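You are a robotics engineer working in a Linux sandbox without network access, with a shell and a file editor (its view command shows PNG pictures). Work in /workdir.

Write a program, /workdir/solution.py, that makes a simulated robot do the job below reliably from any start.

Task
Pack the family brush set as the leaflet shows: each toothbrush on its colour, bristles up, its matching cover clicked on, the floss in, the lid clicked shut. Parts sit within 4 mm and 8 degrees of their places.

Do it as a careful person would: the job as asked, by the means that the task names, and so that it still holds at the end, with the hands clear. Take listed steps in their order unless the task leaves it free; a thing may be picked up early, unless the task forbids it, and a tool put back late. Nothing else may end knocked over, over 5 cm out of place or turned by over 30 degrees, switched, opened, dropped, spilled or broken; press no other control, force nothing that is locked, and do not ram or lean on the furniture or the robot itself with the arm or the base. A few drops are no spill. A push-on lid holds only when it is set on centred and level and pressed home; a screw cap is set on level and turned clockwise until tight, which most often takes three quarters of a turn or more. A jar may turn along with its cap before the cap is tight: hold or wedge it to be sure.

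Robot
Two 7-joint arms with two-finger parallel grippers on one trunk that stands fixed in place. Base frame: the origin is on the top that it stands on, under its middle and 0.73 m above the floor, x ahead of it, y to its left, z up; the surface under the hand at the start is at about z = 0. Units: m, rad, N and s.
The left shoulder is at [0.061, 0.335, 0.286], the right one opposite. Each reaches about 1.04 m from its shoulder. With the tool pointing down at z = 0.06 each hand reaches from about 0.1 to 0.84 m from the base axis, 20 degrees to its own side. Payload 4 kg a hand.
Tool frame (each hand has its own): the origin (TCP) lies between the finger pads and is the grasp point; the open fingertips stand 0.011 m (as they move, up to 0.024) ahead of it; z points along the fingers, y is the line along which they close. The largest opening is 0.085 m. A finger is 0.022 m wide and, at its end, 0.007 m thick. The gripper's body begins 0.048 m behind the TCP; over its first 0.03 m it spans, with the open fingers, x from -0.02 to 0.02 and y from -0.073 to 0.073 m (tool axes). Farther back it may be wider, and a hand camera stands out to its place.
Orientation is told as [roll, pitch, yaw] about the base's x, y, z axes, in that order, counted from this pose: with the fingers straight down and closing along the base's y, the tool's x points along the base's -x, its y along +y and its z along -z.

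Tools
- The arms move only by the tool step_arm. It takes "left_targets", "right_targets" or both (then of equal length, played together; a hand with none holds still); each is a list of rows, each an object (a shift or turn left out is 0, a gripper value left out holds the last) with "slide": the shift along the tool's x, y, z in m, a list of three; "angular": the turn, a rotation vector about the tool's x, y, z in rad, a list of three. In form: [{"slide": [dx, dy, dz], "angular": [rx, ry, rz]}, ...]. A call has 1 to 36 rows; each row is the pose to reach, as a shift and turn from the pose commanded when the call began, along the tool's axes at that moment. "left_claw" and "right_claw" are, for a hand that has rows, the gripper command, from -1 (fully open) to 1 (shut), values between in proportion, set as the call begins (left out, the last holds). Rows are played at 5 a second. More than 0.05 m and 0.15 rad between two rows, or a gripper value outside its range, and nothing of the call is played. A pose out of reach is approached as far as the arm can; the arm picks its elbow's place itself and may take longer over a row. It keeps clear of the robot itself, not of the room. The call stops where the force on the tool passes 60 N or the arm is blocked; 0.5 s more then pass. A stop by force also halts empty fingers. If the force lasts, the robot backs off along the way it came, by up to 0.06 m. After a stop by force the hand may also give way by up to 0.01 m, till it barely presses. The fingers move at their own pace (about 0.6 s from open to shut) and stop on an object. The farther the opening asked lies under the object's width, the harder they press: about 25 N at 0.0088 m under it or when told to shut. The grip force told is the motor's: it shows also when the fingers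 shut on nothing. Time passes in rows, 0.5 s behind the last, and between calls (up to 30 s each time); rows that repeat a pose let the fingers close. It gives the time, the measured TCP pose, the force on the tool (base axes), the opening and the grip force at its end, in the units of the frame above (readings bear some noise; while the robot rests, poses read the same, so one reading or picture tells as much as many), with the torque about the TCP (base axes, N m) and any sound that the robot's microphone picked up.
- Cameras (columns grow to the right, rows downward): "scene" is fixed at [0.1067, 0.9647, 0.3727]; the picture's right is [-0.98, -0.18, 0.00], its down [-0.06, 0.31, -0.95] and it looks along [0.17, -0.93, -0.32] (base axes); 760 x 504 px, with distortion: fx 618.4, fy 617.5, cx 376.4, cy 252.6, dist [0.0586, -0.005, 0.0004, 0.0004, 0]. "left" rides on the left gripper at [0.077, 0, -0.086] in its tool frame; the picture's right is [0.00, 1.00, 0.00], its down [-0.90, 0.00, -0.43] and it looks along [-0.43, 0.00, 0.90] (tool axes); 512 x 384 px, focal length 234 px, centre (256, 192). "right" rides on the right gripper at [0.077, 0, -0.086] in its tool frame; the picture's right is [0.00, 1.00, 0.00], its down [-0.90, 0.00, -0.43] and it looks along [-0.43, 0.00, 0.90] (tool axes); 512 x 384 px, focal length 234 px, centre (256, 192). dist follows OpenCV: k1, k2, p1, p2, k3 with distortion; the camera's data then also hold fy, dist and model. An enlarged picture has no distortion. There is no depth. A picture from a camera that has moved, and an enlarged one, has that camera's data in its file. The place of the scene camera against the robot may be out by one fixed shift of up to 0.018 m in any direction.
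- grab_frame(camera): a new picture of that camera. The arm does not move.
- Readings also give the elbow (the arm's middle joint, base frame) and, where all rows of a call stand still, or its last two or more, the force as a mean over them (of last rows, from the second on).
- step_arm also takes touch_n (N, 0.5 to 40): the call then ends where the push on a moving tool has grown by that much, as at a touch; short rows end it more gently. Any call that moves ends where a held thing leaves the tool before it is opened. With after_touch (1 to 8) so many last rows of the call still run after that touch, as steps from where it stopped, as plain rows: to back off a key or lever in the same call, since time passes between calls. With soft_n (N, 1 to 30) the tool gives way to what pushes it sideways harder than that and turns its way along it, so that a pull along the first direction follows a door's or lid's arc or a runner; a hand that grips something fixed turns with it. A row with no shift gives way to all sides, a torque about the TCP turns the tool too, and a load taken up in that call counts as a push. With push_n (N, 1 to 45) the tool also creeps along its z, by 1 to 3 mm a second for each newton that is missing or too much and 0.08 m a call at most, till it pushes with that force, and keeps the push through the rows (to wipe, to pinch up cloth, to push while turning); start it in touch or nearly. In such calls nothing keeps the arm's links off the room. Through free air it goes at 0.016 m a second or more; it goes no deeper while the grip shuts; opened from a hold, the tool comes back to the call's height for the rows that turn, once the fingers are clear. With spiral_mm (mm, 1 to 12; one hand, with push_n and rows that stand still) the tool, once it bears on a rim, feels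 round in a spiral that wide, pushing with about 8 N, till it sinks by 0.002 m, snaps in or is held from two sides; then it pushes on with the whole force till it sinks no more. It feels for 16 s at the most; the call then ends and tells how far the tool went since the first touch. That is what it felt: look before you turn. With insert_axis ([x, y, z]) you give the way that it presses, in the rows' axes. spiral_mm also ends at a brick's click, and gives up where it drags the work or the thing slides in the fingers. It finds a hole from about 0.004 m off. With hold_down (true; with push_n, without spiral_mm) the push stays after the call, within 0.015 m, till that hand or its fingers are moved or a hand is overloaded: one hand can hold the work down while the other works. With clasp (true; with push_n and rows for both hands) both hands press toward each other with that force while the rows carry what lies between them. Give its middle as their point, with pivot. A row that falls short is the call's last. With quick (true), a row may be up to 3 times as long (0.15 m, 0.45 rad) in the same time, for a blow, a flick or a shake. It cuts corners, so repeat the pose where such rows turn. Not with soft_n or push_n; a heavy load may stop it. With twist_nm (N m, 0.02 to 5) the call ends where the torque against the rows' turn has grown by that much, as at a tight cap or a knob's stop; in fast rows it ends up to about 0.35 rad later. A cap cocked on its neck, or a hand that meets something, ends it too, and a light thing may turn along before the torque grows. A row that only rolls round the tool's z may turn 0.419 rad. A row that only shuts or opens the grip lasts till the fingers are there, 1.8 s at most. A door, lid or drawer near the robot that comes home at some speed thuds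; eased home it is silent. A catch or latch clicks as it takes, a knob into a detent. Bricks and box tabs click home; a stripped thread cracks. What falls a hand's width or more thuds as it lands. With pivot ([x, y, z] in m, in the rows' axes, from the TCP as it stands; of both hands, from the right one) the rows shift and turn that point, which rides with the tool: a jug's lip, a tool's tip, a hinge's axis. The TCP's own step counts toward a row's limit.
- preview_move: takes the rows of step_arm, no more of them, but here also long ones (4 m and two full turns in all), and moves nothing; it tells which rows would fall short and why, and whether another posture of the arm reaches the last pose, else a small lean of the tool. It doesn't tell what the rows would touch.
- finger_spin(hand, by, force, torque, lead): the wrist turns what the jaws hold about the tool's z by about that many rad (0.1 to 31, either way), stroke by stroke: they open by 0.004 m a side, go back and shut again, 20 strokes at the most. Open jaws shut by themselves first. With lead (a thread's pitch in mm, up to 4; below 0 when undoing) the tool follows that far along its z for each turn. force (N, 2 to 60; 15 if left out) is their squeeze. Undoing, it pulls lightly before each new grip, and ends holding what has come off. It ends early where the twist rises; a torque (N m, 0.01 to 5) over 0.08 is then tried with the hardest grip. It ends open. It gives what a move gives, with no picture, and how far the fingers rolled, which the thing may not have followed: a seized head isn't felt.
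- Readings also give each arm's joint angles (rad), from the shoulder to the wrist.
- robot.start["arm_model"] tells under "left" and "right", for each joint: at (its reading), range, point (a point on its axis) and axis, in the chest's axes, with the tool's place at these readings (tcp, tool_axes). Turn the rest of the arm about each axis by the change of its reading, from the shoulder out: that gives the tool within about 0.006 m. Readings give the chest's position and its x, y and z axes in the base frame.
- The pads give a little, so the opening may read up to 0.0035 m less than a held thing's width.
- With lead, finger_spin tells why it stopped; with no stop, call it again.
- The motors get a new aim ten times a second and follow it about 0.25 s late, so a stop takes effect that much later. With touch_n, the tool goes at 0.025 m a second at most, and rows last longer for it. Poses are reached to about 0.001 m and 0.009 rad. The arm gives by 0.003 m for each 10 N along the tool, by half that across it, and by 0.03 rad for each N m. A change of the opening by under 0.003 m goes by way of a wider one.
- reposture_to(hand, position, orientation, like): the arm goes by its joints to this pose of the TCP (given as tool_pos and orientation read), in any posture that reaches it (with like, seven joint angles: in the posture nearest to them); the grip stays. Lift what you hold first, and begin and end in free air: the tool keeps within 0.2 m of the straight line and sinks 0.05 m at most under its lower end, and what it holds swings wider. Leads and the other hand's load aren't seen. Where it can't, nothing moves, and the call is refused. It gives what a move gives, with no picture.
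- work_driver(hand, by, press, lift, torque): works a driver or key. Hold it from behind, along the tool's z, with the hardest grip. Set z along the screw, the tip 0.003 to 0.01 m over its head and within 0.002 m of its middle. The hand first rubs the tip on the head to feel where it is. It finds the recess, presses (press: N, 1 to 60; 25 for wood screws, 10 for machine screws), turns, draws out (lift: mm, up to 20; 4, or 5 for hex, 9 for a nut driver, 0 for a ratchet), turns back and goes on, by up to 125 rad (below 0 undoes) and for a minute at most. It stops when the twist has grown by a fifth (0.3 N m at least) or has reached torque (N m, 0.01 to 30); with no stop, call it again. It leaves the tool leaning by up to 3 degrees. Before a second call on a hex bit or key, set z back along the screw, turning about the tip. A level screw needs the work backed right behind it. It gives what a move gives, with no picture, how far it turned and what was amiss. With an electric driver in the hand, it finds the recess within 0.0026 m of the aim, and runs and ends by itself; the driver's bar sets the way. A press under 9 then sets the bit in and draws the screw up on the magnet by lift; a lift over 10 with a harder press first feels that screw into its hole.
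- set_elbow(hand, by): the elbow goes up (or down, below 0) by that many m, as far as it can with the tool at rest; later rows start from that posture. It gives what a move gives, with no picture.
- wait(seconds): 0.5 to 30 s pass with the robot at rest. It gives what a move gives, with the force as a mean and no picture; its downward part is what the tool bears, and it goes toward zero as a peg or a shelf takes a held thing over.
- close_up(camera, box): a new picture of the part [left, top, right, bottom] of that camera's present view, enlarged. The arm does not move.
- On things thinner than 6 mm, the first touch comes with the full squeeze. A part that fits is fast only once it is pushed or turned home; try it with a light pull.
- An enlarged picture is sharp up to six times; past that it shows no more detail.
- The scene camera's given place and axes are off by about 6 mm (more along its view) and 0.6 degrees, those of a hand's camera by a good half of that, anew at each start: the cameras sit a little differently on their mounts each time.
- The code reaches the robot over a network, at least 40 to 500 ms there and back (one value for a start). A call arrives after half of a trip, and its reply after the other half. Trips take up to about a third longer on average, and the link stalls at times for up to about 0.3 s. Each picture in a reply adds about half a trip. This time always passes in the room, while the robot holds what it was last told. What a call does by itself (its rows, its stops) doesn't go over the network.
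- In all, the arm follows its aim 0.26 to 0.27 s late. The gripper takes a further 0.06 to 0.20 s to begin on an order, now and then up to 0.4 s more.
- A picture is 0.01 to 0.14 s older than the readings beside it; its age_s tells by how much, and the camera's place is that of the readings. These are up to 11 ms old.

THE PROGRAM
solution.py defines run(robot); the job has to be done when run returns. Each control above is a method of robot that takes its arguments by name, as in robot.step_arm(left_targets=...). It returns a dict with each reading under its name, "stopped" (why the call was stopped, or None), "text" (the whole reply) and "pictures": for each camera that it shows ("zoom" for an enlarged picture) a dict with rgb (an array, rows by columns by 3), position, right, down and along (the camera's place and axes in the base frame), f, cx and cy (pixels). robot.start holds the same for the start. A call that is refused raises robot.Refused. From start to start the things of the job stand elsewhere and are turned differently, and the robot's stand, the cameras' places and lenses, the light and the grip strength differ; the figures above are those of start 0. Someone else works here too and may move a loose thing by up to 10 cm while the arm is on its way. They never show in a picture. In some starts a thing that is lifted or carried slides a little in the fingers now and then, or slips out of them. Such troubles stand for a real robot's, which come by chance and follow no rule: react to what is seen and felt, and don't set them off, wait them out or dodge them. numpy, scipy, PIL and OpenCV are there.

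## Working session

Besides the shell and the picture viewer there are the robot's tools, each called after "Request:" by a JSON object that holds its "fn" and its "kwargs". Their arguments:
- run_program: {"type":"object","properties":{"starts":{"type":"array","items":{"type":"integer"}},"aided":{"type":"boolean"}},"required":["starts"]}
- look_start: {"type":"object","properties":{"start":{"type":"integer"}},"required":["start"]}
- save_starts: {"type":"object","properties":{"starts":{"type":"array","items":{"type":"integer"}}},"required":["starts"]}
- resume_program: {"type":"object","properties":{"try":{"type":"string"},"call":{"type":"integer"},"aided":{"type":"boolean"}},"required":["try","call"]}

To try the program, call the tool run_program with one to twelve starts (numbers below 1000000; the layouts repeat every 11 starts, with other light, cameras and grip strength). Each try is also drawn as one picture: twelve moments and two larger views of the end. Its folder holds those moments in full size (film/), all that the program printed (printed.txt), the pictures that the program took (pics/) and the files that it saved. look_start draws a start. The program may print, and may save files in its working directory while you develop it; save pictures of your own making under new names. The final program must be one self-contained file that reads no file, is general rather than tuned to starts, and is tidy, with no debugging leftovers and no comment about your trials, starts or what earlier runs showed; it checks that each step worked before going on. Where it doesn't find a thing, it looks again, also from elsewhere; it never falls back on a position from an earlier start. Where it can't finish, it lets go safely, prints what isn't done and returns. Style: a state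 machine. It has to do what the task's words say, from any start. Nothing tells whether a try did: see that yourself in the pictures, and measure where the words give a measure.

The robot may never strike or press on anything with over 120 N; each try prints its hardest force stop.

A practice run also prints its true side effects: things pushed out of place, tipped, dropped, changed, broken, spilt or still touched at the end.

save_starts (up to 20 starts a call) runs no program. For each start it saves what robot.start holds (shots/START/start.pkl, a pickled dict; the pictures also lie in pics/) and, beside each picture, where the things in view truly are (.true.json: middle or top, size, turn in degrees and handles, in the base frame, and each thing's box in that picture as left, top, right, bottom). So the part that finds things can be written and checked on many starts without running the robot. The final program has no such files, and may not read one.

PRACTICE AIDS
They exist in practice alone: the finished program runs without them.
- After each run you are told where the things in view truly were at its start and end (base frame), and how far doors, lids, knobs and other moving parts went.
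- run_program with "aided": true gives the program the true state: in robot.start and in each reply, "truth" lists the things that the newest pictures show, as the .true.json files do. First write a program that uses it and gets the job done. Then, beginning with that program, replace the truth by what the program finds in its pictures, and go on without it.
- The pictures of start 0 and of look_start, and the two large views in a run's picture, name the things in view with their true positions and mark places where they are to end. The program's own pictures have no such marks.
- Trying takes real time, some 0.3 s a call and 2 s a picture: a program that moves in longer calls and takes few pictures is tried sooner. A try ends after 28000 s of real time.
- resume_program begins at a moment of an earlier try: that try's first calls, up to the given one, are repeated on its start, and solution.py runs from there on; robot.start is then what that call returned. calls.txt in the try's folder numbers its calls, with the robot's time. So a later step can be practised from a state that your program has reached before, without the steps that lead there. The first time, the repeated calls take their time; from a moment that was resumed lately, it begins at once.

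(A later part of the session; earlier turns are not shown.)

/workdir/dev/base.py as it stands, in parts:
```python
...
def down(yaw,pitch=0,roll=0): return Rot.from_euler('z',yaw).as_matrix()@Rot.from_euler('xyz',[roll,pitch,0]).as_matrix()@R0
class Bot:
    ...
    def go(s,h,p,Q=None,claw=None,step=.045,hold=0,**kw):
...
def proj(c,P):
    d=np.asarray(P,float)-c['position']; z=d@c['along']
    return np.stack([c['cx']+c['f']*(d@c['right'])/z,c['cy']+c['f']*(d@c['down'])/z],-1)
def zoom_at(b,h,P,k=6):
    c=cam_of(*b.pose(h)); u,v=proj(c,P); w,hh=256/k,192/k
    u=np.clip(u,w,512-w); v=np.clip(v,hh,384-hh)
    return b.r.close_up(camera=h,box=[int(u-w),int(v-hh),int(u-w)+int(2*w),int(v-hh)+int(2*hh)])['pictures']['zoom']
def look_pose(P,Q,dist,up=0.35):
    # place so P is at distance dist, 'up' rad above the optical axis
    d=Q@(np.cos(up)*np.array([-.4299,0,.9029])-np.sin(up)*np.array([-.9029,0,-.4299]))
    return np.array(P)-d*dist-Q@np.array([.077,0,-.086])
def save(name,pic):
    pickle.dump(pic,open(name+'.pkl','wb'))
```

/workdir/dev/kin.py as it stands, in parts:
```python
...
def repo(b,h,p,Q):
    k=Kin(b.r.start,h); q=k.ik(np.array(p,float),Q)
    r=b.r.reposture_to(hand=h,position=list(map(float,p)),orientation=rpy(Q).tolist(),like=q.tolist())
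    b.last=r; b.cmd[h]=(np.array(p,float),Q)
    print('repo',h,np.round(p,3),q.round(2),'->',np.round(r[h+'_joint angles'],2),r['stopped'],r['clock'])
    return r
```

View /tmp/m.png

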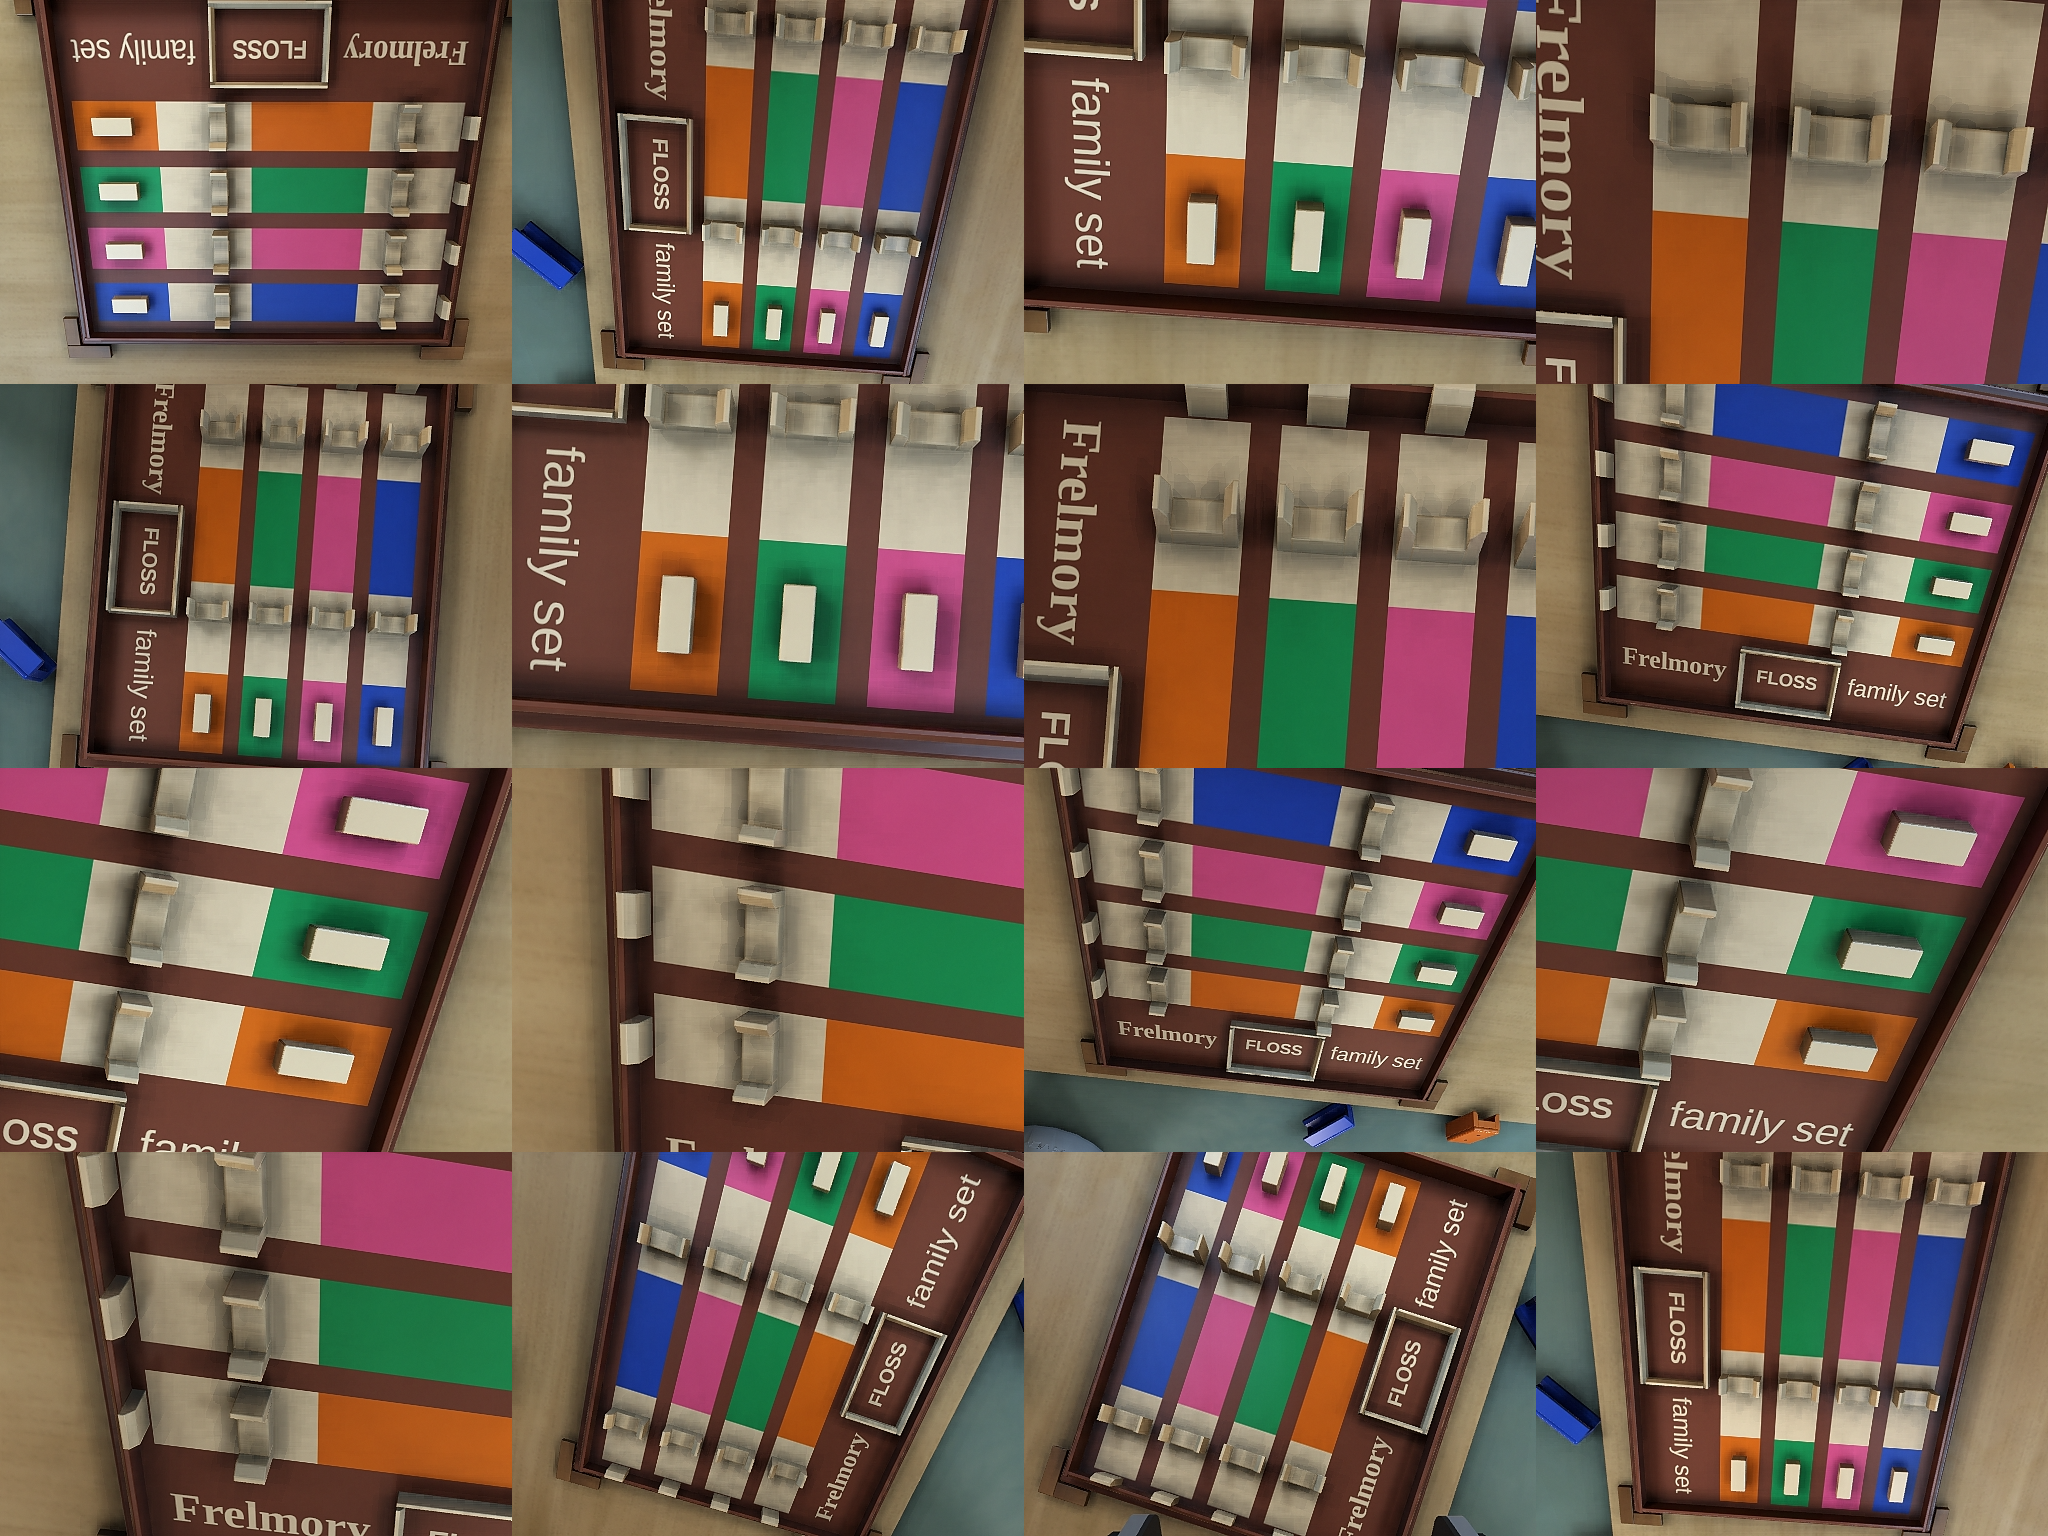

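```bash
cd /workdir; cat > /tmp/a.py <<'EOF'
import sys; sys.path.insert(0,'dev')
from base import *
from PIL import Image
log=pickle.load(open('runs/004_start0/log.pkl','rb'))
def rect(z,x0,x1,y0,y1,h,s=4000):
    X,Y=np.meshgrid(np.arange(x0,x1,1/s),np.arange(y0,y1,1/s),indexing='ij')
    uv=proj(z,np.stack([X,Y,X*0+h],-1)).astype(np.float32)
    return cv2.remap(z['rgb'],uv[...,0]-.5,uv[...,1]-.5,cv2.INTER_CUBIC)
ims=[]
for i in (0,13):
    im=rect(log[i][3],.175,.375,.05,.29,.013).copy()
    for k in range(0,200,20): cv2.line(im,(0,k*4),(15,k*4),(0,255,255)); cv2.putText(im,str(k-100),(16,k*4+4),0,.4,(0,255,255))
    for k in range(0,240,20): cv2.line(im,(k*4,0),(k*4,15),(0,255,255)); cv2.putText(im,str(k-120),(k*4-10,28),0,.4,(0,255,255))
    ims.append(im)
Image.fromarray(np.hstack(ims)).save('/tmp/m.png')
EOF
python3 /tmp/a.py; python3 - <<'EOF'
import json,pickle,numpy as np,cv2
import sys; sys.path.insert(0,'/workdir/dev')
from base import *
np.set_printoptions(linewidth=200,suppress=True)
for i in range(11):
    s=pickle.load(open(f'/workdir/shots/{i}/start.pkl','rb'))
    for c in('left','right'):
        p=s['pictures'][c]; T={t['name']:t for t in json.load(open(f'/workdir/shots/{i}/pics/000_{c}.true.json'))['things']}
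        if 'brush case' not in T: continue
        C=np.array(T['brush case']['centre']); out=[]
        for d in ([-.028,.008],[.003,.008],[.034,.008],[.065,.008],[.065,-.05],[-.06,-.07],[.13,-.05],[.205,0]):
            u,v=proj(p,[C[0]+d[0],C[1]+d[1],.013]).round().astype(int)
            if 2<u<509 and 2<v<230: out.append('%3d,%3d,%3d'%tuple(np.median(p['rgb'][v-2:v+3,u-2:u+3].reshape(-1,3),0)))
            else: out.append(' '*11)
        print(i,c[0],' | '.join(out))
EOF
```

```text
0 l             |             | 200, 73,118 |  30, 55,143 | 203,189,165 |             | 172,149,109 |  66, 78, 73
0 r 182, 87, 19 |  20,116, 65 | 174, 65,110 |  26, 51,136 |  34, 58,151 | 106, 64, 53 | 151,136,106 |  58, 71, 69
1 l             |             |             |             |             |             |             |            
1 r             |             | 190, 73,125 |  26, 57,158 | 193,190,173 |             | 152,138,106 |  52, 65, 64
2 l             |             |             |             |             |             |             |            
2 r 255,125, 38 |  40,167, 92 | 252, 96,146 |  44, 76,180 | 238,212,172 | 138, 82, 61 | 186,152,107 |  90,103, 92
3 l             |             |             |             |             |             |             |            
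3 r 220,109, 29 |  32,146, 80 | 214, 84,128 |  37, 62,148 | 202,186,155 | 127, 78, 58 | 159,137, 98 |  60, 73, 66
4 l             |             |             |             |             |             |             |  92,106, 92
4 r 242,121, 36 |  47,158, 83 | 240, 95,133 |  65, 68,127 | 112, 69,126 | 145, 84, 61 | 201,168,110 |  83, 96, 77
5 l             |             |             |             |             |             |             |            
5 r 210,121, 39 |  30,160, 98 | 204, 91,153 |  31, 70,186 | 205,215,195 | 117, 91, 79 | 158,154,120 |  67, 92, 87
6 l             |             |             |             |             |             |             |            
6 r 203,102, 34 |  33,140, 83 | 201, 82,131 |  33, 62,154 | 191,179,155 | 106, 64, 51 | 154,135,101 |  54, 68, 64
7 l             |             |             |             |             |             |             |  86,109,107
7 r             |  29,135, 76 | 194, 74,122 |  27, 57,150 | 192,182,157 |             | 143,124, 89 |  27, 85, 48
8 l             |             |             |             |             |             |             |            
8 r 216,106, 24 |  31,139, 71 | 208, 77,114 |  32, 57,140 | 206,189,158 | 137, 90, 65 | 170,141, 94 |  65, 74, 60
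9 l             |             | 187, 80,136 |  27, 61,164 |             |             |             |  76, 98,100
9 r 216,110, 24 |  23,149, 83 | 215, 84,142 |  27, 63,175 | 222,215,187 | 136, 97, 79 | 175,158,119 |  70, 89, 83
10 l 208,106, 38 |  38,146, 90 | 212, 93,142 |  47, 77,172 | 212,204,182 |             | 182,164,128 |  90,111,108
10 r             |             | 186, 70,118 |  27, 56,150 | 189,182,158 |             | 148,133, 98 |  68, 88, 81
```

View /tmp/m.png

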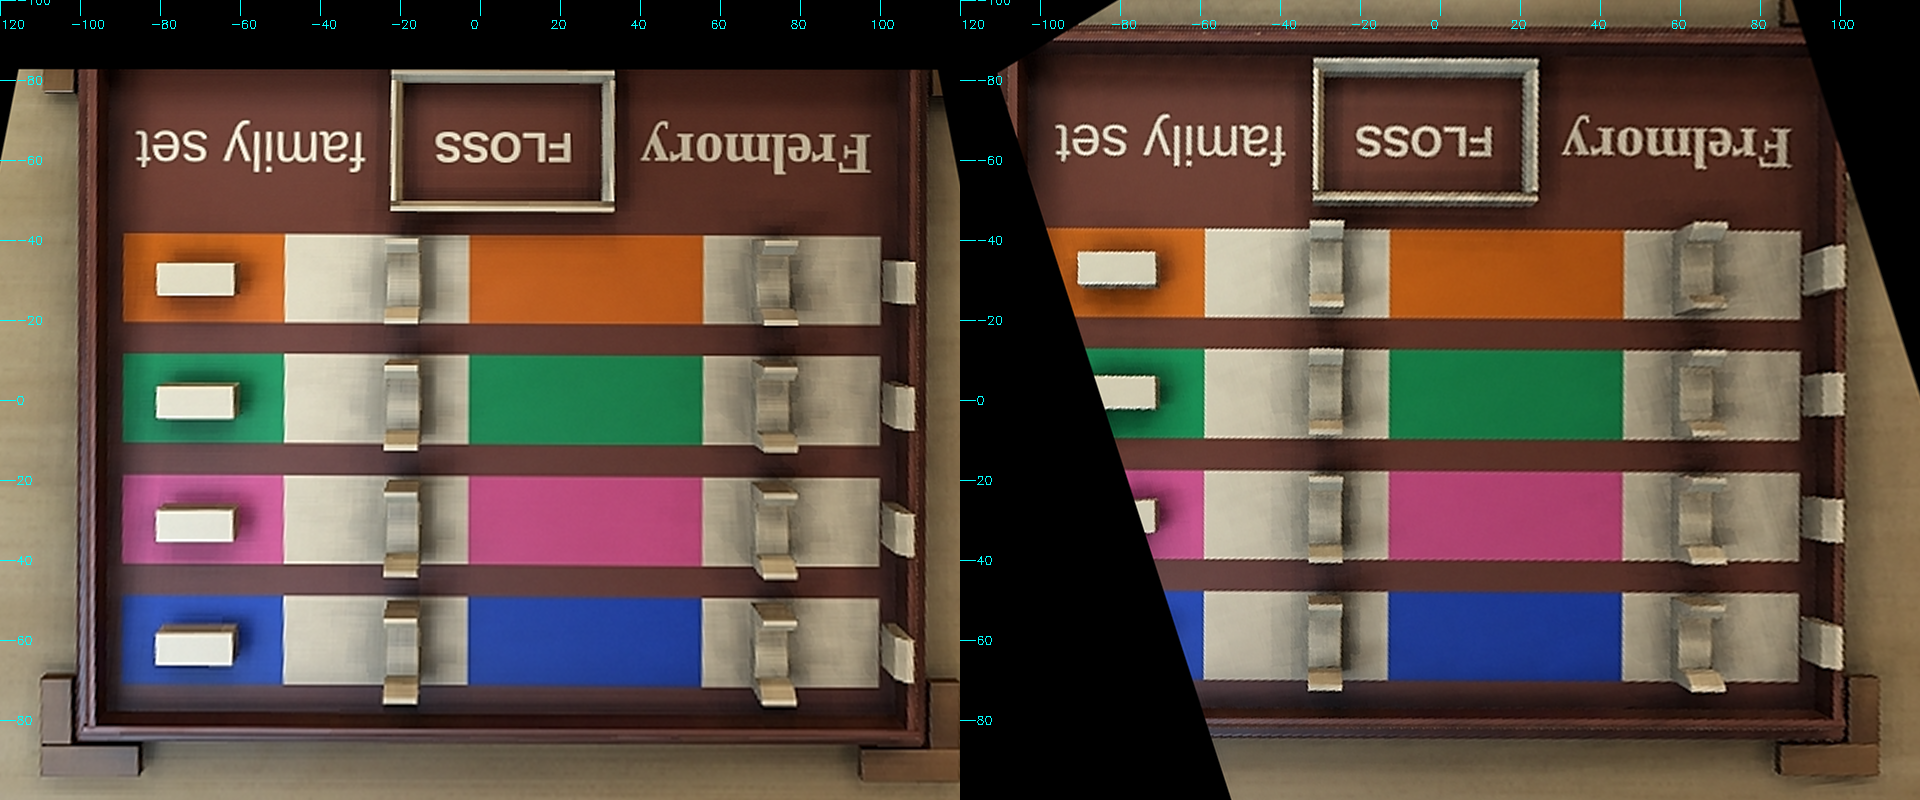

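```bash
cd /workdir; cat > /tmp/a.py <<'EOF'
import sys; sys.path.insert(0,'dev')
from base import *
from scipy.optimize import least_squares
from scipy import ndimage as ndi
np.set_printoptions(linewidth=200,suppress=True,precision=2)
log=pickle.load(open('runs/004_start0/log.pkl','rb'))
def pr(z,m,P):
    C=np.c_[z['right'],z['down'],z['along']]; C=Rot.from_matrix(C).as_matrix()
    t=z['position']+C@m[:3]*1e-3; C=C@Rot.from_rotvec(m[3:6]*1e-3).as_matrix()
    d=(P-t)@C
    return np.stack([z['cx']+z['f']*d[...,0]/d[...,2],z['cy']+z['f']*d[...,1]/d[...,2]],-1)-.5
# params: mounts 12, x0,y0,z,yaw,pitch,w,h0,h1,m1 (m0 = y0)
def model(g):
    x0,y0,z,yaw,pitch,w,h0,h1,m1=g; P=[];N=[];K=[]
    for l in range(4):
        xc=l*pitch
        for (a,b,n) in((0,m1,12),(h0,h1,7)):
            for s in(-1,1):
                for t in np.linspace(.08,.92,n): P.append([xc+s*w/2,a+(b-a)*t]);N.append([s,0]);K.append(l)
            for e,s in((a,-1),(b,1)):
                for t in np.linspace(-.35,.35,6): P.append([xc+t*w,e]);N.append([0,s]);K.append(l)
    c,s=np.cos(yaw*1e-3),np.sin(yaw*1e-3); R=np.array([[c,-s],[s,c]])
    P=np.array(P)@R.T+[x0,y0]; N=np.array(N)@R.T
    return np.c_[P,np.full(len(P),z)]*1e-3,np.c_[N,np.zeros(len(P))],np.array(K)
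COL=np.array([[205,100,28],[30,140,80],[205,80,130],[30,60,155.]])
def measure(z,m,g,L):
    P,N,K=model(g); uv=pr(z,m,P); t3=np.c_[-N[:,1],N[:,0],N[:,2]]
    t=pr(z,m,P+t3*1e-3)-uv; t/=np.linalg.norm(t,axis=1)[:,None]; n=np.c_[t[:,1],-t[:,0]]
    n*=np.sign(((pr(z,m,P+N*1e-3)-uv)*n).sum(1))[:,None]
    s=np.arange(-L-3,L+3.01,.5); img=z['rgb'].astype(np.float32)
    pr_=0
    for k in(-2,-1,0,1,2):
        q=(uv[:,None]+n[:,None]*s[None,:,None]+t[:,None]*k).astype(np.float32)
        pr_=pr_+cv2.remap(img,q[...,0],q[...,1],cv2.INTER_LINEAR,borderValue=(np.nan,)*3)/5
    g_=np.linalg.norm(ndi.gaussian_filter1d(pr_,1.5,axis=1,order=1),axis=2)
    u=pr_/np.linalg.norm(pr_,axis=2,keepdims=True); c=(COL/np.linalg.norm(COL,axis=1)[:,None])[K]
    ins=(np.arccos(np.clip((u*c[:,None]).sum(2),-1,1))<.15)
    ok=np.zeros_like(ins); ok[:,6:-6]=ins[:,:-12]&~ins[:,12:]
    g_=np.nan_to_num(g_); i=np.argmax(g_*ok,1); r=np.arange(len(i)); good=ok[r,i]&np.isfinite(pr_).all((1,2)); i=np.clip(i,1,len(s)-2)
    a,b,c=g_[r,i-1],g_[r,i],g_[r,i+1]; good&=(b>=a)&(b>=c)
    d=s[i]+.5*.5*(a-c)/np.minimum(a-2*b+c,-1e-6)
    return good,uv+n*d[:,None],n
x=np.r_[np.zeros(12),244,162,13,0,30,22,-86,-46,58.]
for L in(8,6,3,1,.5,.5):
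    obs=[(z,0 if h=='right' else 6,*measure(z,x[:6] if h=='right' else x[6:12],x[12:],max(3,round(L*z['f']/250)))) for h,_,_,z in log]
    def res(x):
        P=model(x[12:])[0]
        return [((pr(z,x[o:o+6],P)-q)*n).sum(1)[g] for z,o,g,q,n in obs]
    r=least_squares(lambda x:np.concatenate(res(x)),x,loss='soft_l1' if L>2 else 'cauchy',f_scale=max(.3,L/4)); x=r.x
    print(L,x,np.median(abs(r.fun)))
print([(len(e),round(float(np.median(abs(e))),2)) for e in res(x)])
np.save('/tmp/cal0.npy',x)
EOF
python3 /tmp/a.py
```

```text
8 [ -4.03   3.94   3.9    7.34  -9.39  14.56  -1.85   1.62   4.65   1.84  -5.53  21.24 247.46 162.66  13.56 -22.02  29.84  21.84 -86.06 -45.82  57.81] 0.46428924180181413
6 [ -4.87   3.72   2.54   4.88  -3.53   4.09  -2.14   1.92   2.87   0.89  -0.58   9.62 247.52 162.25  13.59  -9.43  30.06  22.08 -86.37 -46.03  58.15] 0.3132324703657594
3 [ -4.79   3.53   2.76   4.43  -3.5    3.26  -2.25   1.84   3.06   1.07   0.13   9.02 247.57 162.18  13.58  -8.66  30.03  22.06 -86.2  -45.96  58.11] 0.28413260519133277
1 [ -4.57   2.86   2.55   1.71  -3.43   1.65  -3.74   1.93   3.78   3.4    6.86  10.03 247.71 161.94  13.61  -7.08  30.01  22.03 -86.04 -45.85  58.15] 0.18212987811545
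0.5 [ -4.57   2.83   2.58   1.63  -3.42   1.56  -3.77   1.98   3.86   3.73   7.01   9.99 247.72 161.94  13.6   -6.98  30.01  22.03 -86.02 -45.84  58.14] 0.17004054678558433
0.5 [ -4.57   2.83   2.58   1.62  -3.42   1.54  -3.77   1.98   3.86   3.77   7.02   9.98 247.72 161.93  13.6   -6.97  30.01  22.03 -86.02 -45.84  58.14] 0.17031133327204767
[(245, 0.09), (248, 0.16), (96, 0.21), (66, 0.11), (240, 0.15), (88, 0.17), (82, 0.16), (240, 0.05), (108, 0.09), (75, 0.14), (236, 0.09), (114, 0.08), (74, 0.16), (195, 0.25), (222, 0.19), (223, 0.32), (177, 0.57), (240, 0.22), (237, 0.28), (198, 1.64), (224, 0.29)]
```

```bash
cd /workdir; cat >> /tmp/a.py <<'EOF'
g=np.array([247.5,162,13.5,0,30.0,22.03,-86.02,-45.84,58.14])
P=model(g)[0]; M=[]
for h,cmd,pose,z in log:
    m=(x[:6] if h=='right' else x[6:12]).copy()
    for L in (6,4,2,1,.5):
        gd,q,n=measure(z,m,g,max(3,round(L*z['f']/250)))
        r=least_squares(lambda m:((pr(z,m,P)-q)*n).sum(1)[gd],m,loss='soft_l1' if L>2 else 'cauchy',f_scale=max(.3,L/4)); m=r.x
    print(h,int(z['f']),m,gd.sum(),np.median(abs(r.fun)).round(3))
EOF
python3 /tmp/a.py | tail -21
```

```text
right 560 [-4.19  1.82  2.37 -0.93 -1.47 -5.17] 245 0.055
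right 467 [-4.98  1.56  2.3  -1.81 -0.46 -4.74] 248 0.055
right 934 [-4.83  1.42  2.24 -2.34 -1.17 -5.1 ] 97 0.085
right 934 [-3.76  1.84  2.25 -0.87 -4.91 -7.19] 66 0.052
right 467 [-5.04  1.75  2.46 -1.76 -0.97 -4.88] 240 0.057
right 934 [-4.23  1.94  2.48 -0.97 -4.1  -5.01] 88 0.068
right 934 [-4.66  1.99  2.56 -0.75 -2.09 -5.37] 82 0.068
right 467 [-5.27  2.47  2.59 -0.73  0.34 -4.46] 240 0.03
right 934 [-5.2   2.54  2.57 -0.56 -0.06 -4.71] 108 0.041
right 934 [-6.98  0.26  1.93 -9.92  6.63 -3.37] 73 0.068
right 467 [-5.1   2.55  2.81 -0.18 -0.31 -3.99] 234 0.034
right 934 [-5.19  2.66  2.7   0.27 -0.1  -3.97] 114 0.038
right 934 [-5.22  1.33  2.86 -4.52 -0.15 -4.68] 74 0.064
right 467 [-4.49  2.89  2.65  0.68 -1.44 -4.89] 195 0.023
right 373 [-4.15  3.04  2.59  0.33 -1.99 -4.97] 222 0.036
left 467 [-0.48  3.27  4.75  5.58 -4.1  -2.53] 247 0.045
left 467 [-0.31  3.77  4.79  5.67 -4.33 -2.7 ] 236 0.048
left 467 [-0.19  2.91  4.28  6.42 -2.94 -2.07] 240 0.031
left 467 [-0.28  2.92  4.49  7.05 -2.96 -1.65] 239 0.029
left 467 [-0.53  2.51  4.26  6.9  -4.9  -2.81] 199 0.054
left 373 [-0.68  2.67  4.51  6.85 -4.66 -2.63] 224 0.062
```

```bash
cd /workdir; cat >> /tmp/a.py <<'EOF'
    M.append((z,0 if h=='right' else 6,gd,q,n,m))
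def res(x):
    P=model(x[12:])[0]
    return [((pr(z,x[o:o+6],P)-q)*n).sum(1)[g] for z,o,g,q,n,m in M]
r=least_squares(lambda x:np.concatenate(res(x)),np.r_[M[0][5],M[-1][5],g],loss='soft_l1',f_scale=.3); x=r.x
print(x,np.median(abs(r.fun)))
print([(len(e),round(float(np.median(abs(e))),2)) for e in res(x)])
for z,o,gd,q,n,m in M:
    def f(d):
        gg=x[12:].copy(); gg[:4]+=d
        return ((pr(z,x[o:o+6],model(gg)[0])-q)*n).sum(1)[gd]
    r=least_squares(f,np.zeros(4),loss='soft_l1',f_scale=.3); print(o,r.x,np.median(abs(r.fun)).round(2))
np.save('/tmp/cal0.npy',x)
EOF
python3 /tmp/a.py | tail -23
```

```text
[ -4.74   3.27   2.87   3.59  -3.37   2.63  -2.58   1.8    3.33   1.59   1.72   9.03 247.62 162.09  13.57  -8.03  30.01  22.04 -86.07 -45.87  58.1 ] 0.23614962788327382
[(245, 0.16), (248, 0.17), (97, 0.28), (66, 0.22), (240, 0.23), (88, 0.28), (82, 0.21), (240, 0.09), (108, 0.26), (73, 0.28), (234, 0.09), (114, 0.1), (74, 0.21), (195, 0.11), (222, 0.37), (247, 0.46), (236, 0.74), (240, 0.3), (239, 0.36), (199, 1.2), (224, 0.3)]
0 [ 0.04 -0.2  -0.31  0.02] 0.08
0 [-0.02 -0.29 -0.25 -0.35] 0.09
0 [ 0.04 -0.42 -0.69 -0.28] 0.1
0 [ 0.   -0.32  0.1   0.09] 0.08
0 [ 0.12 -0.09 -0.09  0.08] 0.12
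0 [ 0.07 -0.09 -0.49  0.35] 0.07
0 [ 0.02 -0.01  0.   -0.62] 0.08
0 [ 0.02 -0.   -0.12 -0.08] 0.06
0 [ 0.02 -0.09 -0.35 -0.25] 0.11
0 [ 0.01 -0.02 -0.4   0.23] 0.1
0 [0.04 0.01 0.   0.4 ] 0.06
0 [-0.04 -0.05 -0.13  0.04] 0.09
0 [-0.23  0.03 -0.6   1.14] 0.11
0 [-0.02 -0.06 -0.26  0.25] 0.03
0 [ 0.26 -0.07  0.    0.55] 0.06
6 [-0.09  1.1   1.11 -0.01] 0.09
6 [-0.22  1.21  1.15 -3.2 ] 0.09
6 [-0.07  0.54  0.74 -0.15] 0.13
6 [0.34 0.57 1.04 0.39] 0.18
6 [-0.65  0.47  0.38 -0.11] 0.12
6 [-0.26  0.36  0.45 -3.62] 0.13
```

```bash
cd /workdir; cat >> /tmp/a.py <<'EOF'
print('per arm')
for o0 in (0,6):
  MM=[a for a in M if a[1]==o0]
  for fix in (0,1):
    def res(x):
        gg=x[6:].copy()
        if fix: gg[3]=0
        P=model(gg)[0]
        return [((pr(z,x[:6],P)-q)*n).sum(1)[g] for z,o,g,q,n,m in MM]
    r=least_squares(lambda x:np.concatenate(res(x)),np.r_[MM[0][5],g],loss='soft_l1',f_scale=.3); y=r.x
    print(y,np.median(abs(r.fun)).round(3),r.cost.round(1),r.status,[round(float(np.median(abs(e))),2) for e in res(y)])
EOF
python3 /tmp/a.py | tail -4
```

```text
[ -4.5    2.58   2.72   0.9   -3.52   1.45 247.79 161.9   13.67  -6.82  29.97  22.01 -85.9  -45.79  58.07] 0.127 42.7 4 [0.06, 0.15, 0.21, 0.15, 0.15, 0.17, 0.21, 0.08, 0.08, 0.09, 0.15, 0.13, 0.2, 0.35, 0.14]
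[ -4.57   2.64   2.64   0.92  -1.16  -4.87 247.83 161.71  13.63  -3.01  29.98  22.02 -85.92 -45.8   58.11] 0.147 46.4 2 [0.07, 0.16, 0.24, 0.16, 0.18, 0.14, 0.32, 0.07, 0.09, 0.11, 0.17, 0.24, 0.16, 0.35, 0.15]
[ -0.64   3.64   3.24   7.07  -4.32  -1.18 247.19 162.67  14.04  -1.41  30.12  22.12 -86.29 -46.01  58.35] 0.105 16.1 2 [0.16, 0.13, 0.11, 0.11, 0.08, 0.07]
[ -0.65   3.67   3.17   7.08  -3.85  -2.52 247.19 162.63  14.03  -7.49  30.13  22.13 -86.31 -46.02  58.37] 0.103 16.1 2 [0.16, 0.14, 0.11, 0.1, 0.08, 0.07]
```

```bash
cd /workdir; cat > dev/geo.py <<'EOF'
import sys; sys.path.insert(0,'/workdir/dev')
from base import *
from PIL import Image
import json,glob
np.set_printoptions(linewidth=200,suppress=True,precision=2)
MR=np.array([-4.57,2.64,2.64,.92,-1.16,-4.87]); ML=np.array([-.65,3.67,3.17,7.08,-3.85,-2.52])
def cam(z,m):
    C=np.c_[z['right'],z['down'],z['along']]; C=Rot.from_matrix(C).as_matrix()
    return z['position']+C@m[:3]*1e-3, C@Rot.from_rotvec(m[3:6]*1e-3).as_matrix()
def pr(z,m,P):
    t,C=cam(z,m); d=(P-t)@C
    return np.stack([z['cx']+z['f']*d[...,0]/d[...,2],z['cy']+z['f']*d[...,1]/d[...,2]],-1)-.5
def rect(z,m,c,x0,x1,y0,y1,h,s=8,grid=5):
    X,Y=np.meshgrid(np.arange(x0,x1,1/s),np.arange(y0,y1,1/s),indexing='ij')
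    uv=pr(z,m,np.stack([X+c[0],Y+c[1],X*0+h],-1)*1e-3).astype(np.float32)
    im=cv2.remap(z['rgb'],uv[...,0],uv[...,1],cv2.INTER_CUBIC)
    for k in range(int(np.ceil(x0/grid))*grid,x1,grid):
        p=int((k-x0)*s); cv2.line(im,(0,p),(10,p),(0,255,255)); cv2.putText(im,str(k),(12,p+4),0,.35,(0,255,255))
    for k in range(int(np.ceil(y0/grid))*grid,y1,grid):
        p=int((k-y0)*s); cv2.line(im,(p,0),(p,10),(0,255,255)); cv2.putText(im,str(k),(p-10,22),0,.35,(0,255,255))
    return im
def tri(obs):
    A=np.zeros((3,3)); b=np.zeros(3)
    for z,m,u,v in obs:
        t,C=cam(z,m); d=C@[(u+.5-z['cx'])/z['f'],(v+.5-z['cy'])/z['f'],1]; d/=np.linalg.norm(d)
        M=np.eye(3)-np.outer(d,d); A+=M; b+=M@t
    P=np.linalg.solve(A,b)
    return P*1e3,[(pr(z,m,P)-[u,v]).round(1).tolist() for z,m,u,v in obs]
def load(f):
    z=json.load(open(f.replace('.png','.json'))); z={k:(np.array(v) if isinstance(v,list) else v) for k,v in z.items()}
    z['rgb']=np.array(Image.open(f).convert('RGB')); return z
EOF
cat > /tmp/a.py <<'EOF'
from geo import *
log=pickle.load(open('runs/004_start0/log.pkl','rb'))
Z=[l[3] for l in log]
c=(275.3,169.8)
print([cam(Z[i],MR)[0]*1e3-[*c,0] for i in (5,11,6,12)])
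a=np.hstack([rect(Z[5],MR,c,-45,20,-110,-15,19.5),rect(Z[11],MR,c,-45,20,-110,-15,19.5)])
b=np.hstack([rect(Z[6],MR,c,-45,20,20,115,19.5),rect(Z[12],MR,c,-45,20,20,115,19.5)])
d=np.hstack([rect(Z[4],MR,c,-95,-40,-45,50,13.5),rect(Z[7],MR,c,-95,-40,-45,50,13.5)])
Image.fromarray(np.vstack([a,b,d])).save('/tmp/m.png')
EOF
PYTHONPATH=dev python3 /tmp/a.py
```

```text
Traceback (most recent call last):
  File "/tmp/a.py", line 1, in <module>
    from geo import *
  File "/workdir/dev/geo.py", line 2, in <module>
    from base import *
  File "/workdir/dev/base.py", line 1, in <module>
    import numpy as np, cv2, pickle
ModuleNotFoundError: No module named 'cv2'
```

View /tmp/m.png

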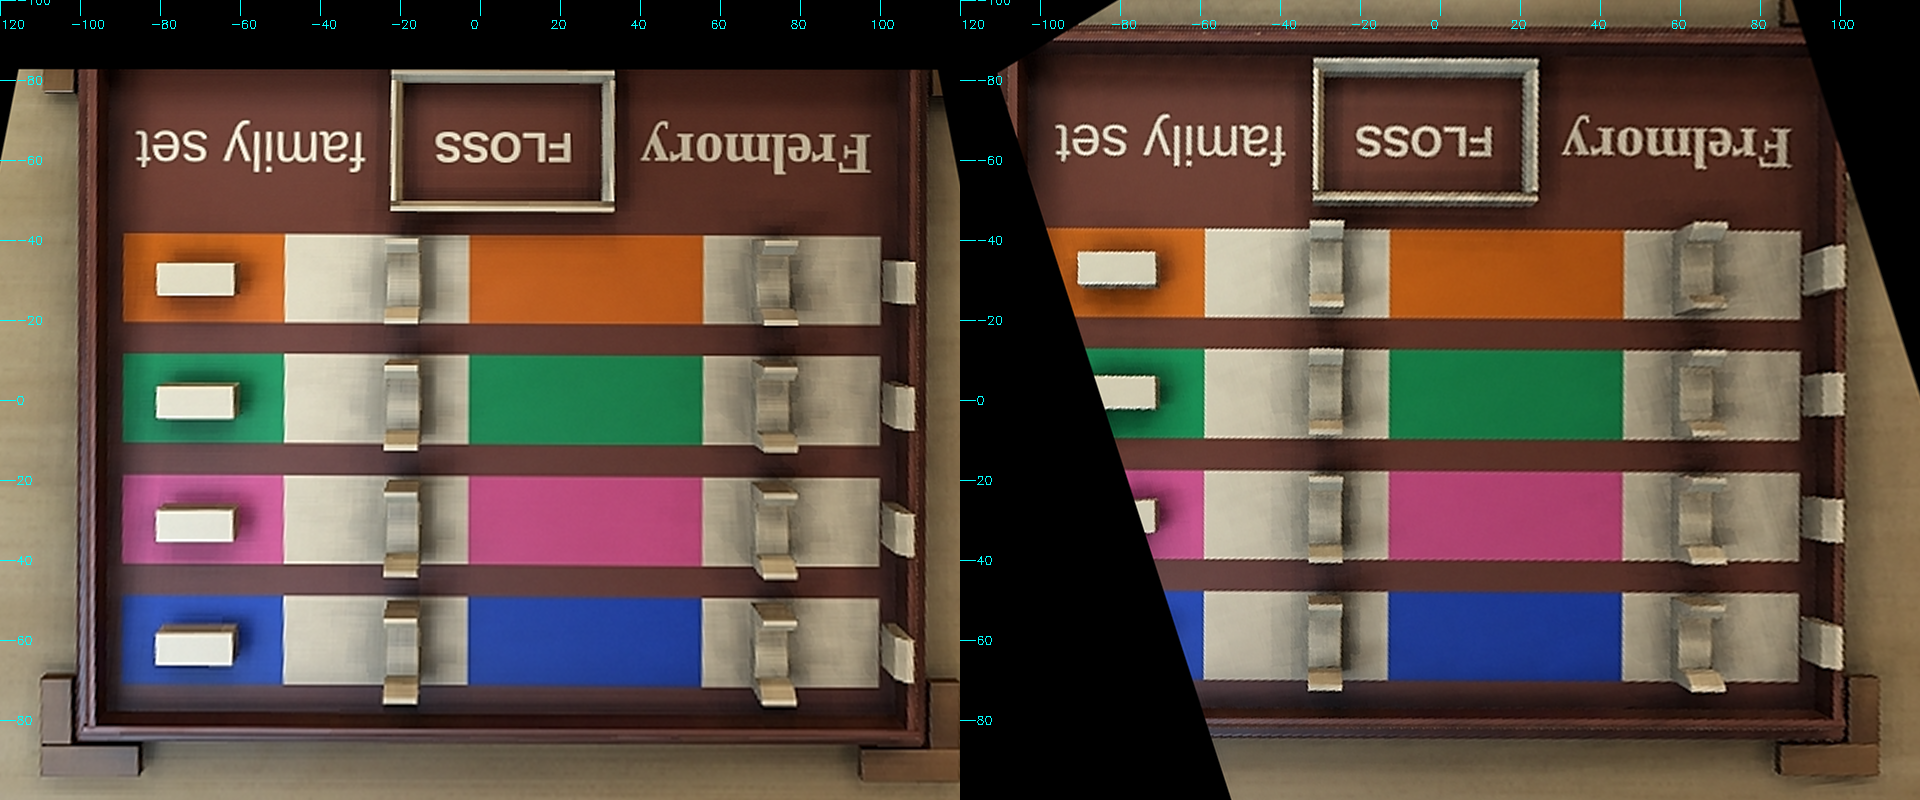

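```bash
cd /workdir; echo $PYTHONPATH; cat > py <<'EOF'
#!/bin/bash
PYTHONPATH=/workdir/dev:/workdir:$PYTHONPATH exec python3 "$@"
EOF
chmod +x py; ./py /tmp/a.py
```

```text
[array([  0.92, -77.93, 249.35]), array([112.36,  22.  , 234.14]), array([  0.92, -77.93, 249.35]), array([112.36,  22.  , 234.14])]
```

View /tmp/m.png

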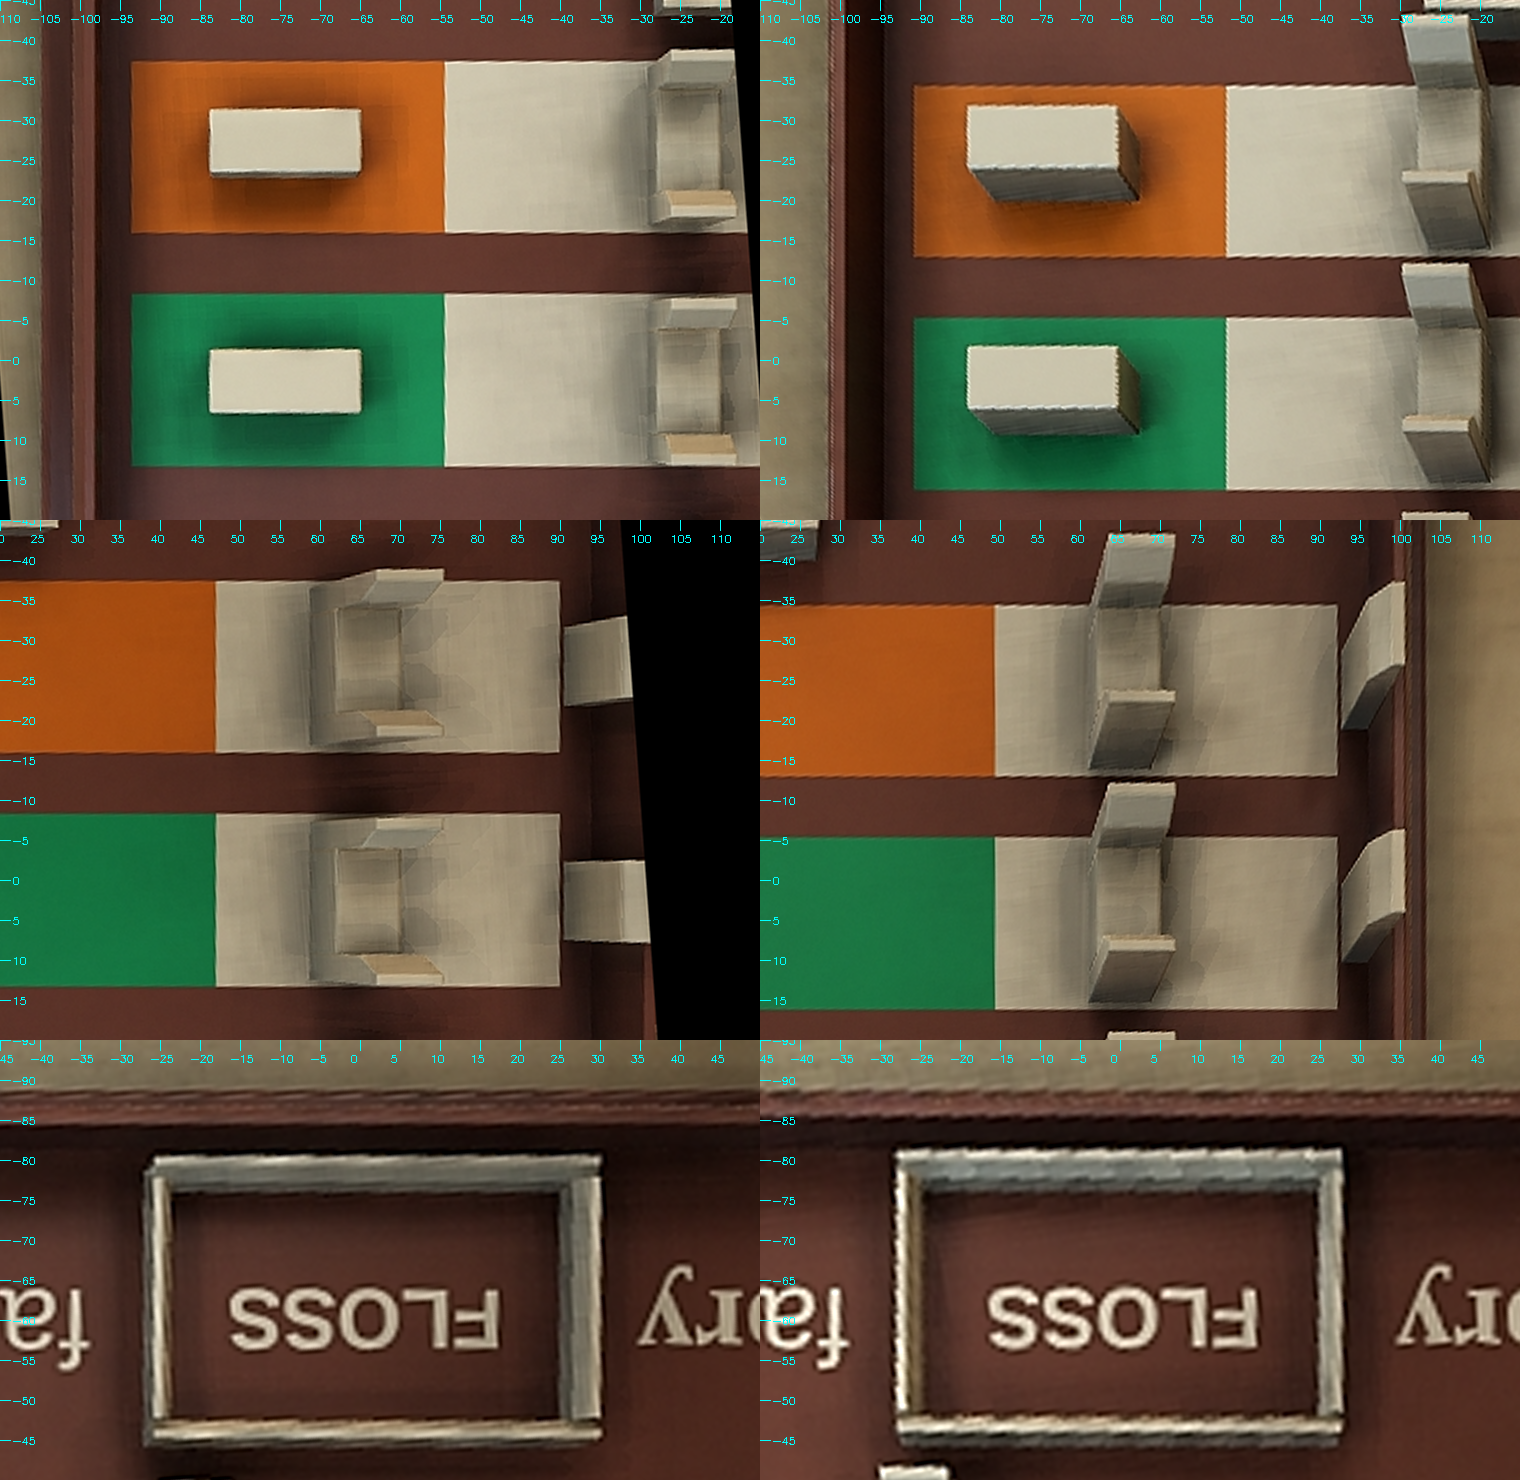

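```bash
cd /workdir; cat > dev/exp.py <<'EOF'
def claw(w): return float(np.clip(1-2*w/.085,-1,1))
def show(tag,r,h):
    extra={k:v for k,v in r.items() if not(k.startswith('left') or k.startswith('right') or k.startswith('chest') or k in('text','pictures','clock','stopped','truth','arm_model'))}
    print(tag,r['clock'],r[h+'_tool_pos'],r[h+'_orientation'],'F',r[h+'_wrist_force'],'w',r[h+'_grip_width'],r[h+'_grip_force'],r['stopped'] or '',extra or '')
def mv(b,h,tag,p,Q=None,w=None,step=.03,hold=0,**kw):
    r=b.go(h,p,Q,claw=None if w is None else claw(w),step=step,hold=hold,**kw); show(tag,r,h); return r
def grip(b,h,w): return mv(b,h,'grip',b.cmd[h][0],w=w,hold=0)
def truth(r,*names):
    for t in r.get('truth',[]) if isinstance(r.get('truth'),list) else r.get('truth',{}).get('things',[]):
        if any(n in t['name'] for n in names): print('   T',t['name'],t['centre'],t['yaw'],t['tilt'],t['foot_top_z'])
EOF
cat dev/base.py dev/kin.py dev/exp.py > solution.py; cat >> solution.py <<'EOF'
def run(robot):
    b=Bot(robot); h='left'; H=np.pi/2
    Q=down(H)
    # observer
    Qo=down(H,-.75); repo(b,'right',[0.30,-0.02,0.20],down(H)); b.go('right',[0.30,-0.06,0.10],Qo)
    repo(b,h,[.365,.439,.20],Q)
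    mv(b,h,'above',[.365,.439,.10],w=.03,hold=1)
    zoom_at(b,h,[.365,.36,.026],4); zoom_at(b,h,[.365,.42,.026],3)
    mv(b,h,'down',[.365,.439,.041],step=.015,hold=1); grip(b,h,0)
    mv(b,h,'lift',[.365,.439,.07],step=.015)
    mv(b,h,'carry',[.3077,.180,.07],hold=1)
    r=robot.grab_frame(camera=h); truth(r,'pink tooth')
    zoom_at(b,h,[.3077,.10,.055],2.5)
    zoom_at(b,'right',[.3077,.12,.04],3)
    mv(b,h,'lower',[.3077,.180,.046],step=.008,hold=1)
    for z in(.044,.042,.041,.040,.039): mv(b,h,'lower',[.3077,.180,z],hold=2)
    mv(b,h,'lower',[.3077,.180,.041],hold=2)
    grip(b,h,.022); mv(b,h,'up',[.3077,.180,.10])
    r=robot.grab_frame(camera=h); truth(r,'pink tooth')
    zoom_at(b,h,[.3077,.095,.026],4); zoom_at(b,'right',[.3077,.095,.026],6)
    # green cover onto it
    Qc=down(np.radians(87))
    mv(b,h,'above',[.417,.235,.10],Qc,w=.04,hold=1)
    mv(b,h,'down',[.417,.235,.0365],step=.015,hold=1); grip(b,h,0)
    mv(b,h,'lift',[.417,.235,.07],step=.015)
    mv(b,h,'carry',[.3077,.0953,.07],Q,hold=1)
    r=robot.grab_frame(camera=h); truth(r,'green head')
    zoom_at(b,h,[.3077,.0953,.05],4); zoom_at(b,'right',[.3077,.095,.04],6)
    for z in(.056,.053,.051,.049,.047,.045,.043,.041,.039,.037): mv(b,h,'lower',[.3077,.0953,z],hold=2)
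    zoom_at(b,'right',[.3077,.095,.03],6)
    mv(b,h,'lower',[.3077,.0953,.044],hold=2)
    grip(b,h,.026); mv(b,h,'up',[.3077,.0953,.10])
    r=robot.grab_frame(camera=h); truth(r,'green head','pink tooth')
    zoom_at(b,h,[.3077,.095,.03],5); zoom_at(b,'right',[.3077,.095,.03],6)
    # floss
    Qc=down(np.radians(110))
    mv(b,h,'above',[.433,.367,.10],Qc,w=.05,hold=1)
    mv(b,h,'down',[.433,.367,.040],step=.015,hold=1); grip(b,h,0)
    mv(b,h,'lift',[.433,.367,.08],step=.015)
    Qf=down(H,.0)
    mv(b,h,'carry',[.33,.17,.08],Qf,hold=1)
    mv(b,h,'carry',[.2133,.170,.07],down(H,.25),hold=1)
    r=robot.grab_frame(camera=h); truth(r,'floss'); zoom_at(b,h,[.2133,.17,.05],3)
    mv(b,h,'back',[.33,.3,.08],Qf)
    mv(b,h,'back',[.433,.367,.08],Qc); mv(b,h,'down',[.433,.367,.040],step=.015,hold=1); grip(b,h,.05); mv(b,h,'up',[.4,.45,.2])
    # look into blue cover
    h='right'; b.go(h,[.3,0,.2],down(H))
    for yaw,pit in((50-180,-.55),(50,-.55),(140,-.6),(-40,-.6)):
        Q=down(np.radians(yaw),pit); p=look_pose([.149,.122,.01],Q,.2,.1)
        try:
            repo(b,h,p+[0,0,.1],Q); mv(b,h,'look',p,Q,hold=1); zoom_at(b,h,[.149,.122,.01],6); b.go(h,p+[0,0,.1])
        except Exception as e: print(e)
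EOF
```

```text
(no output)
```

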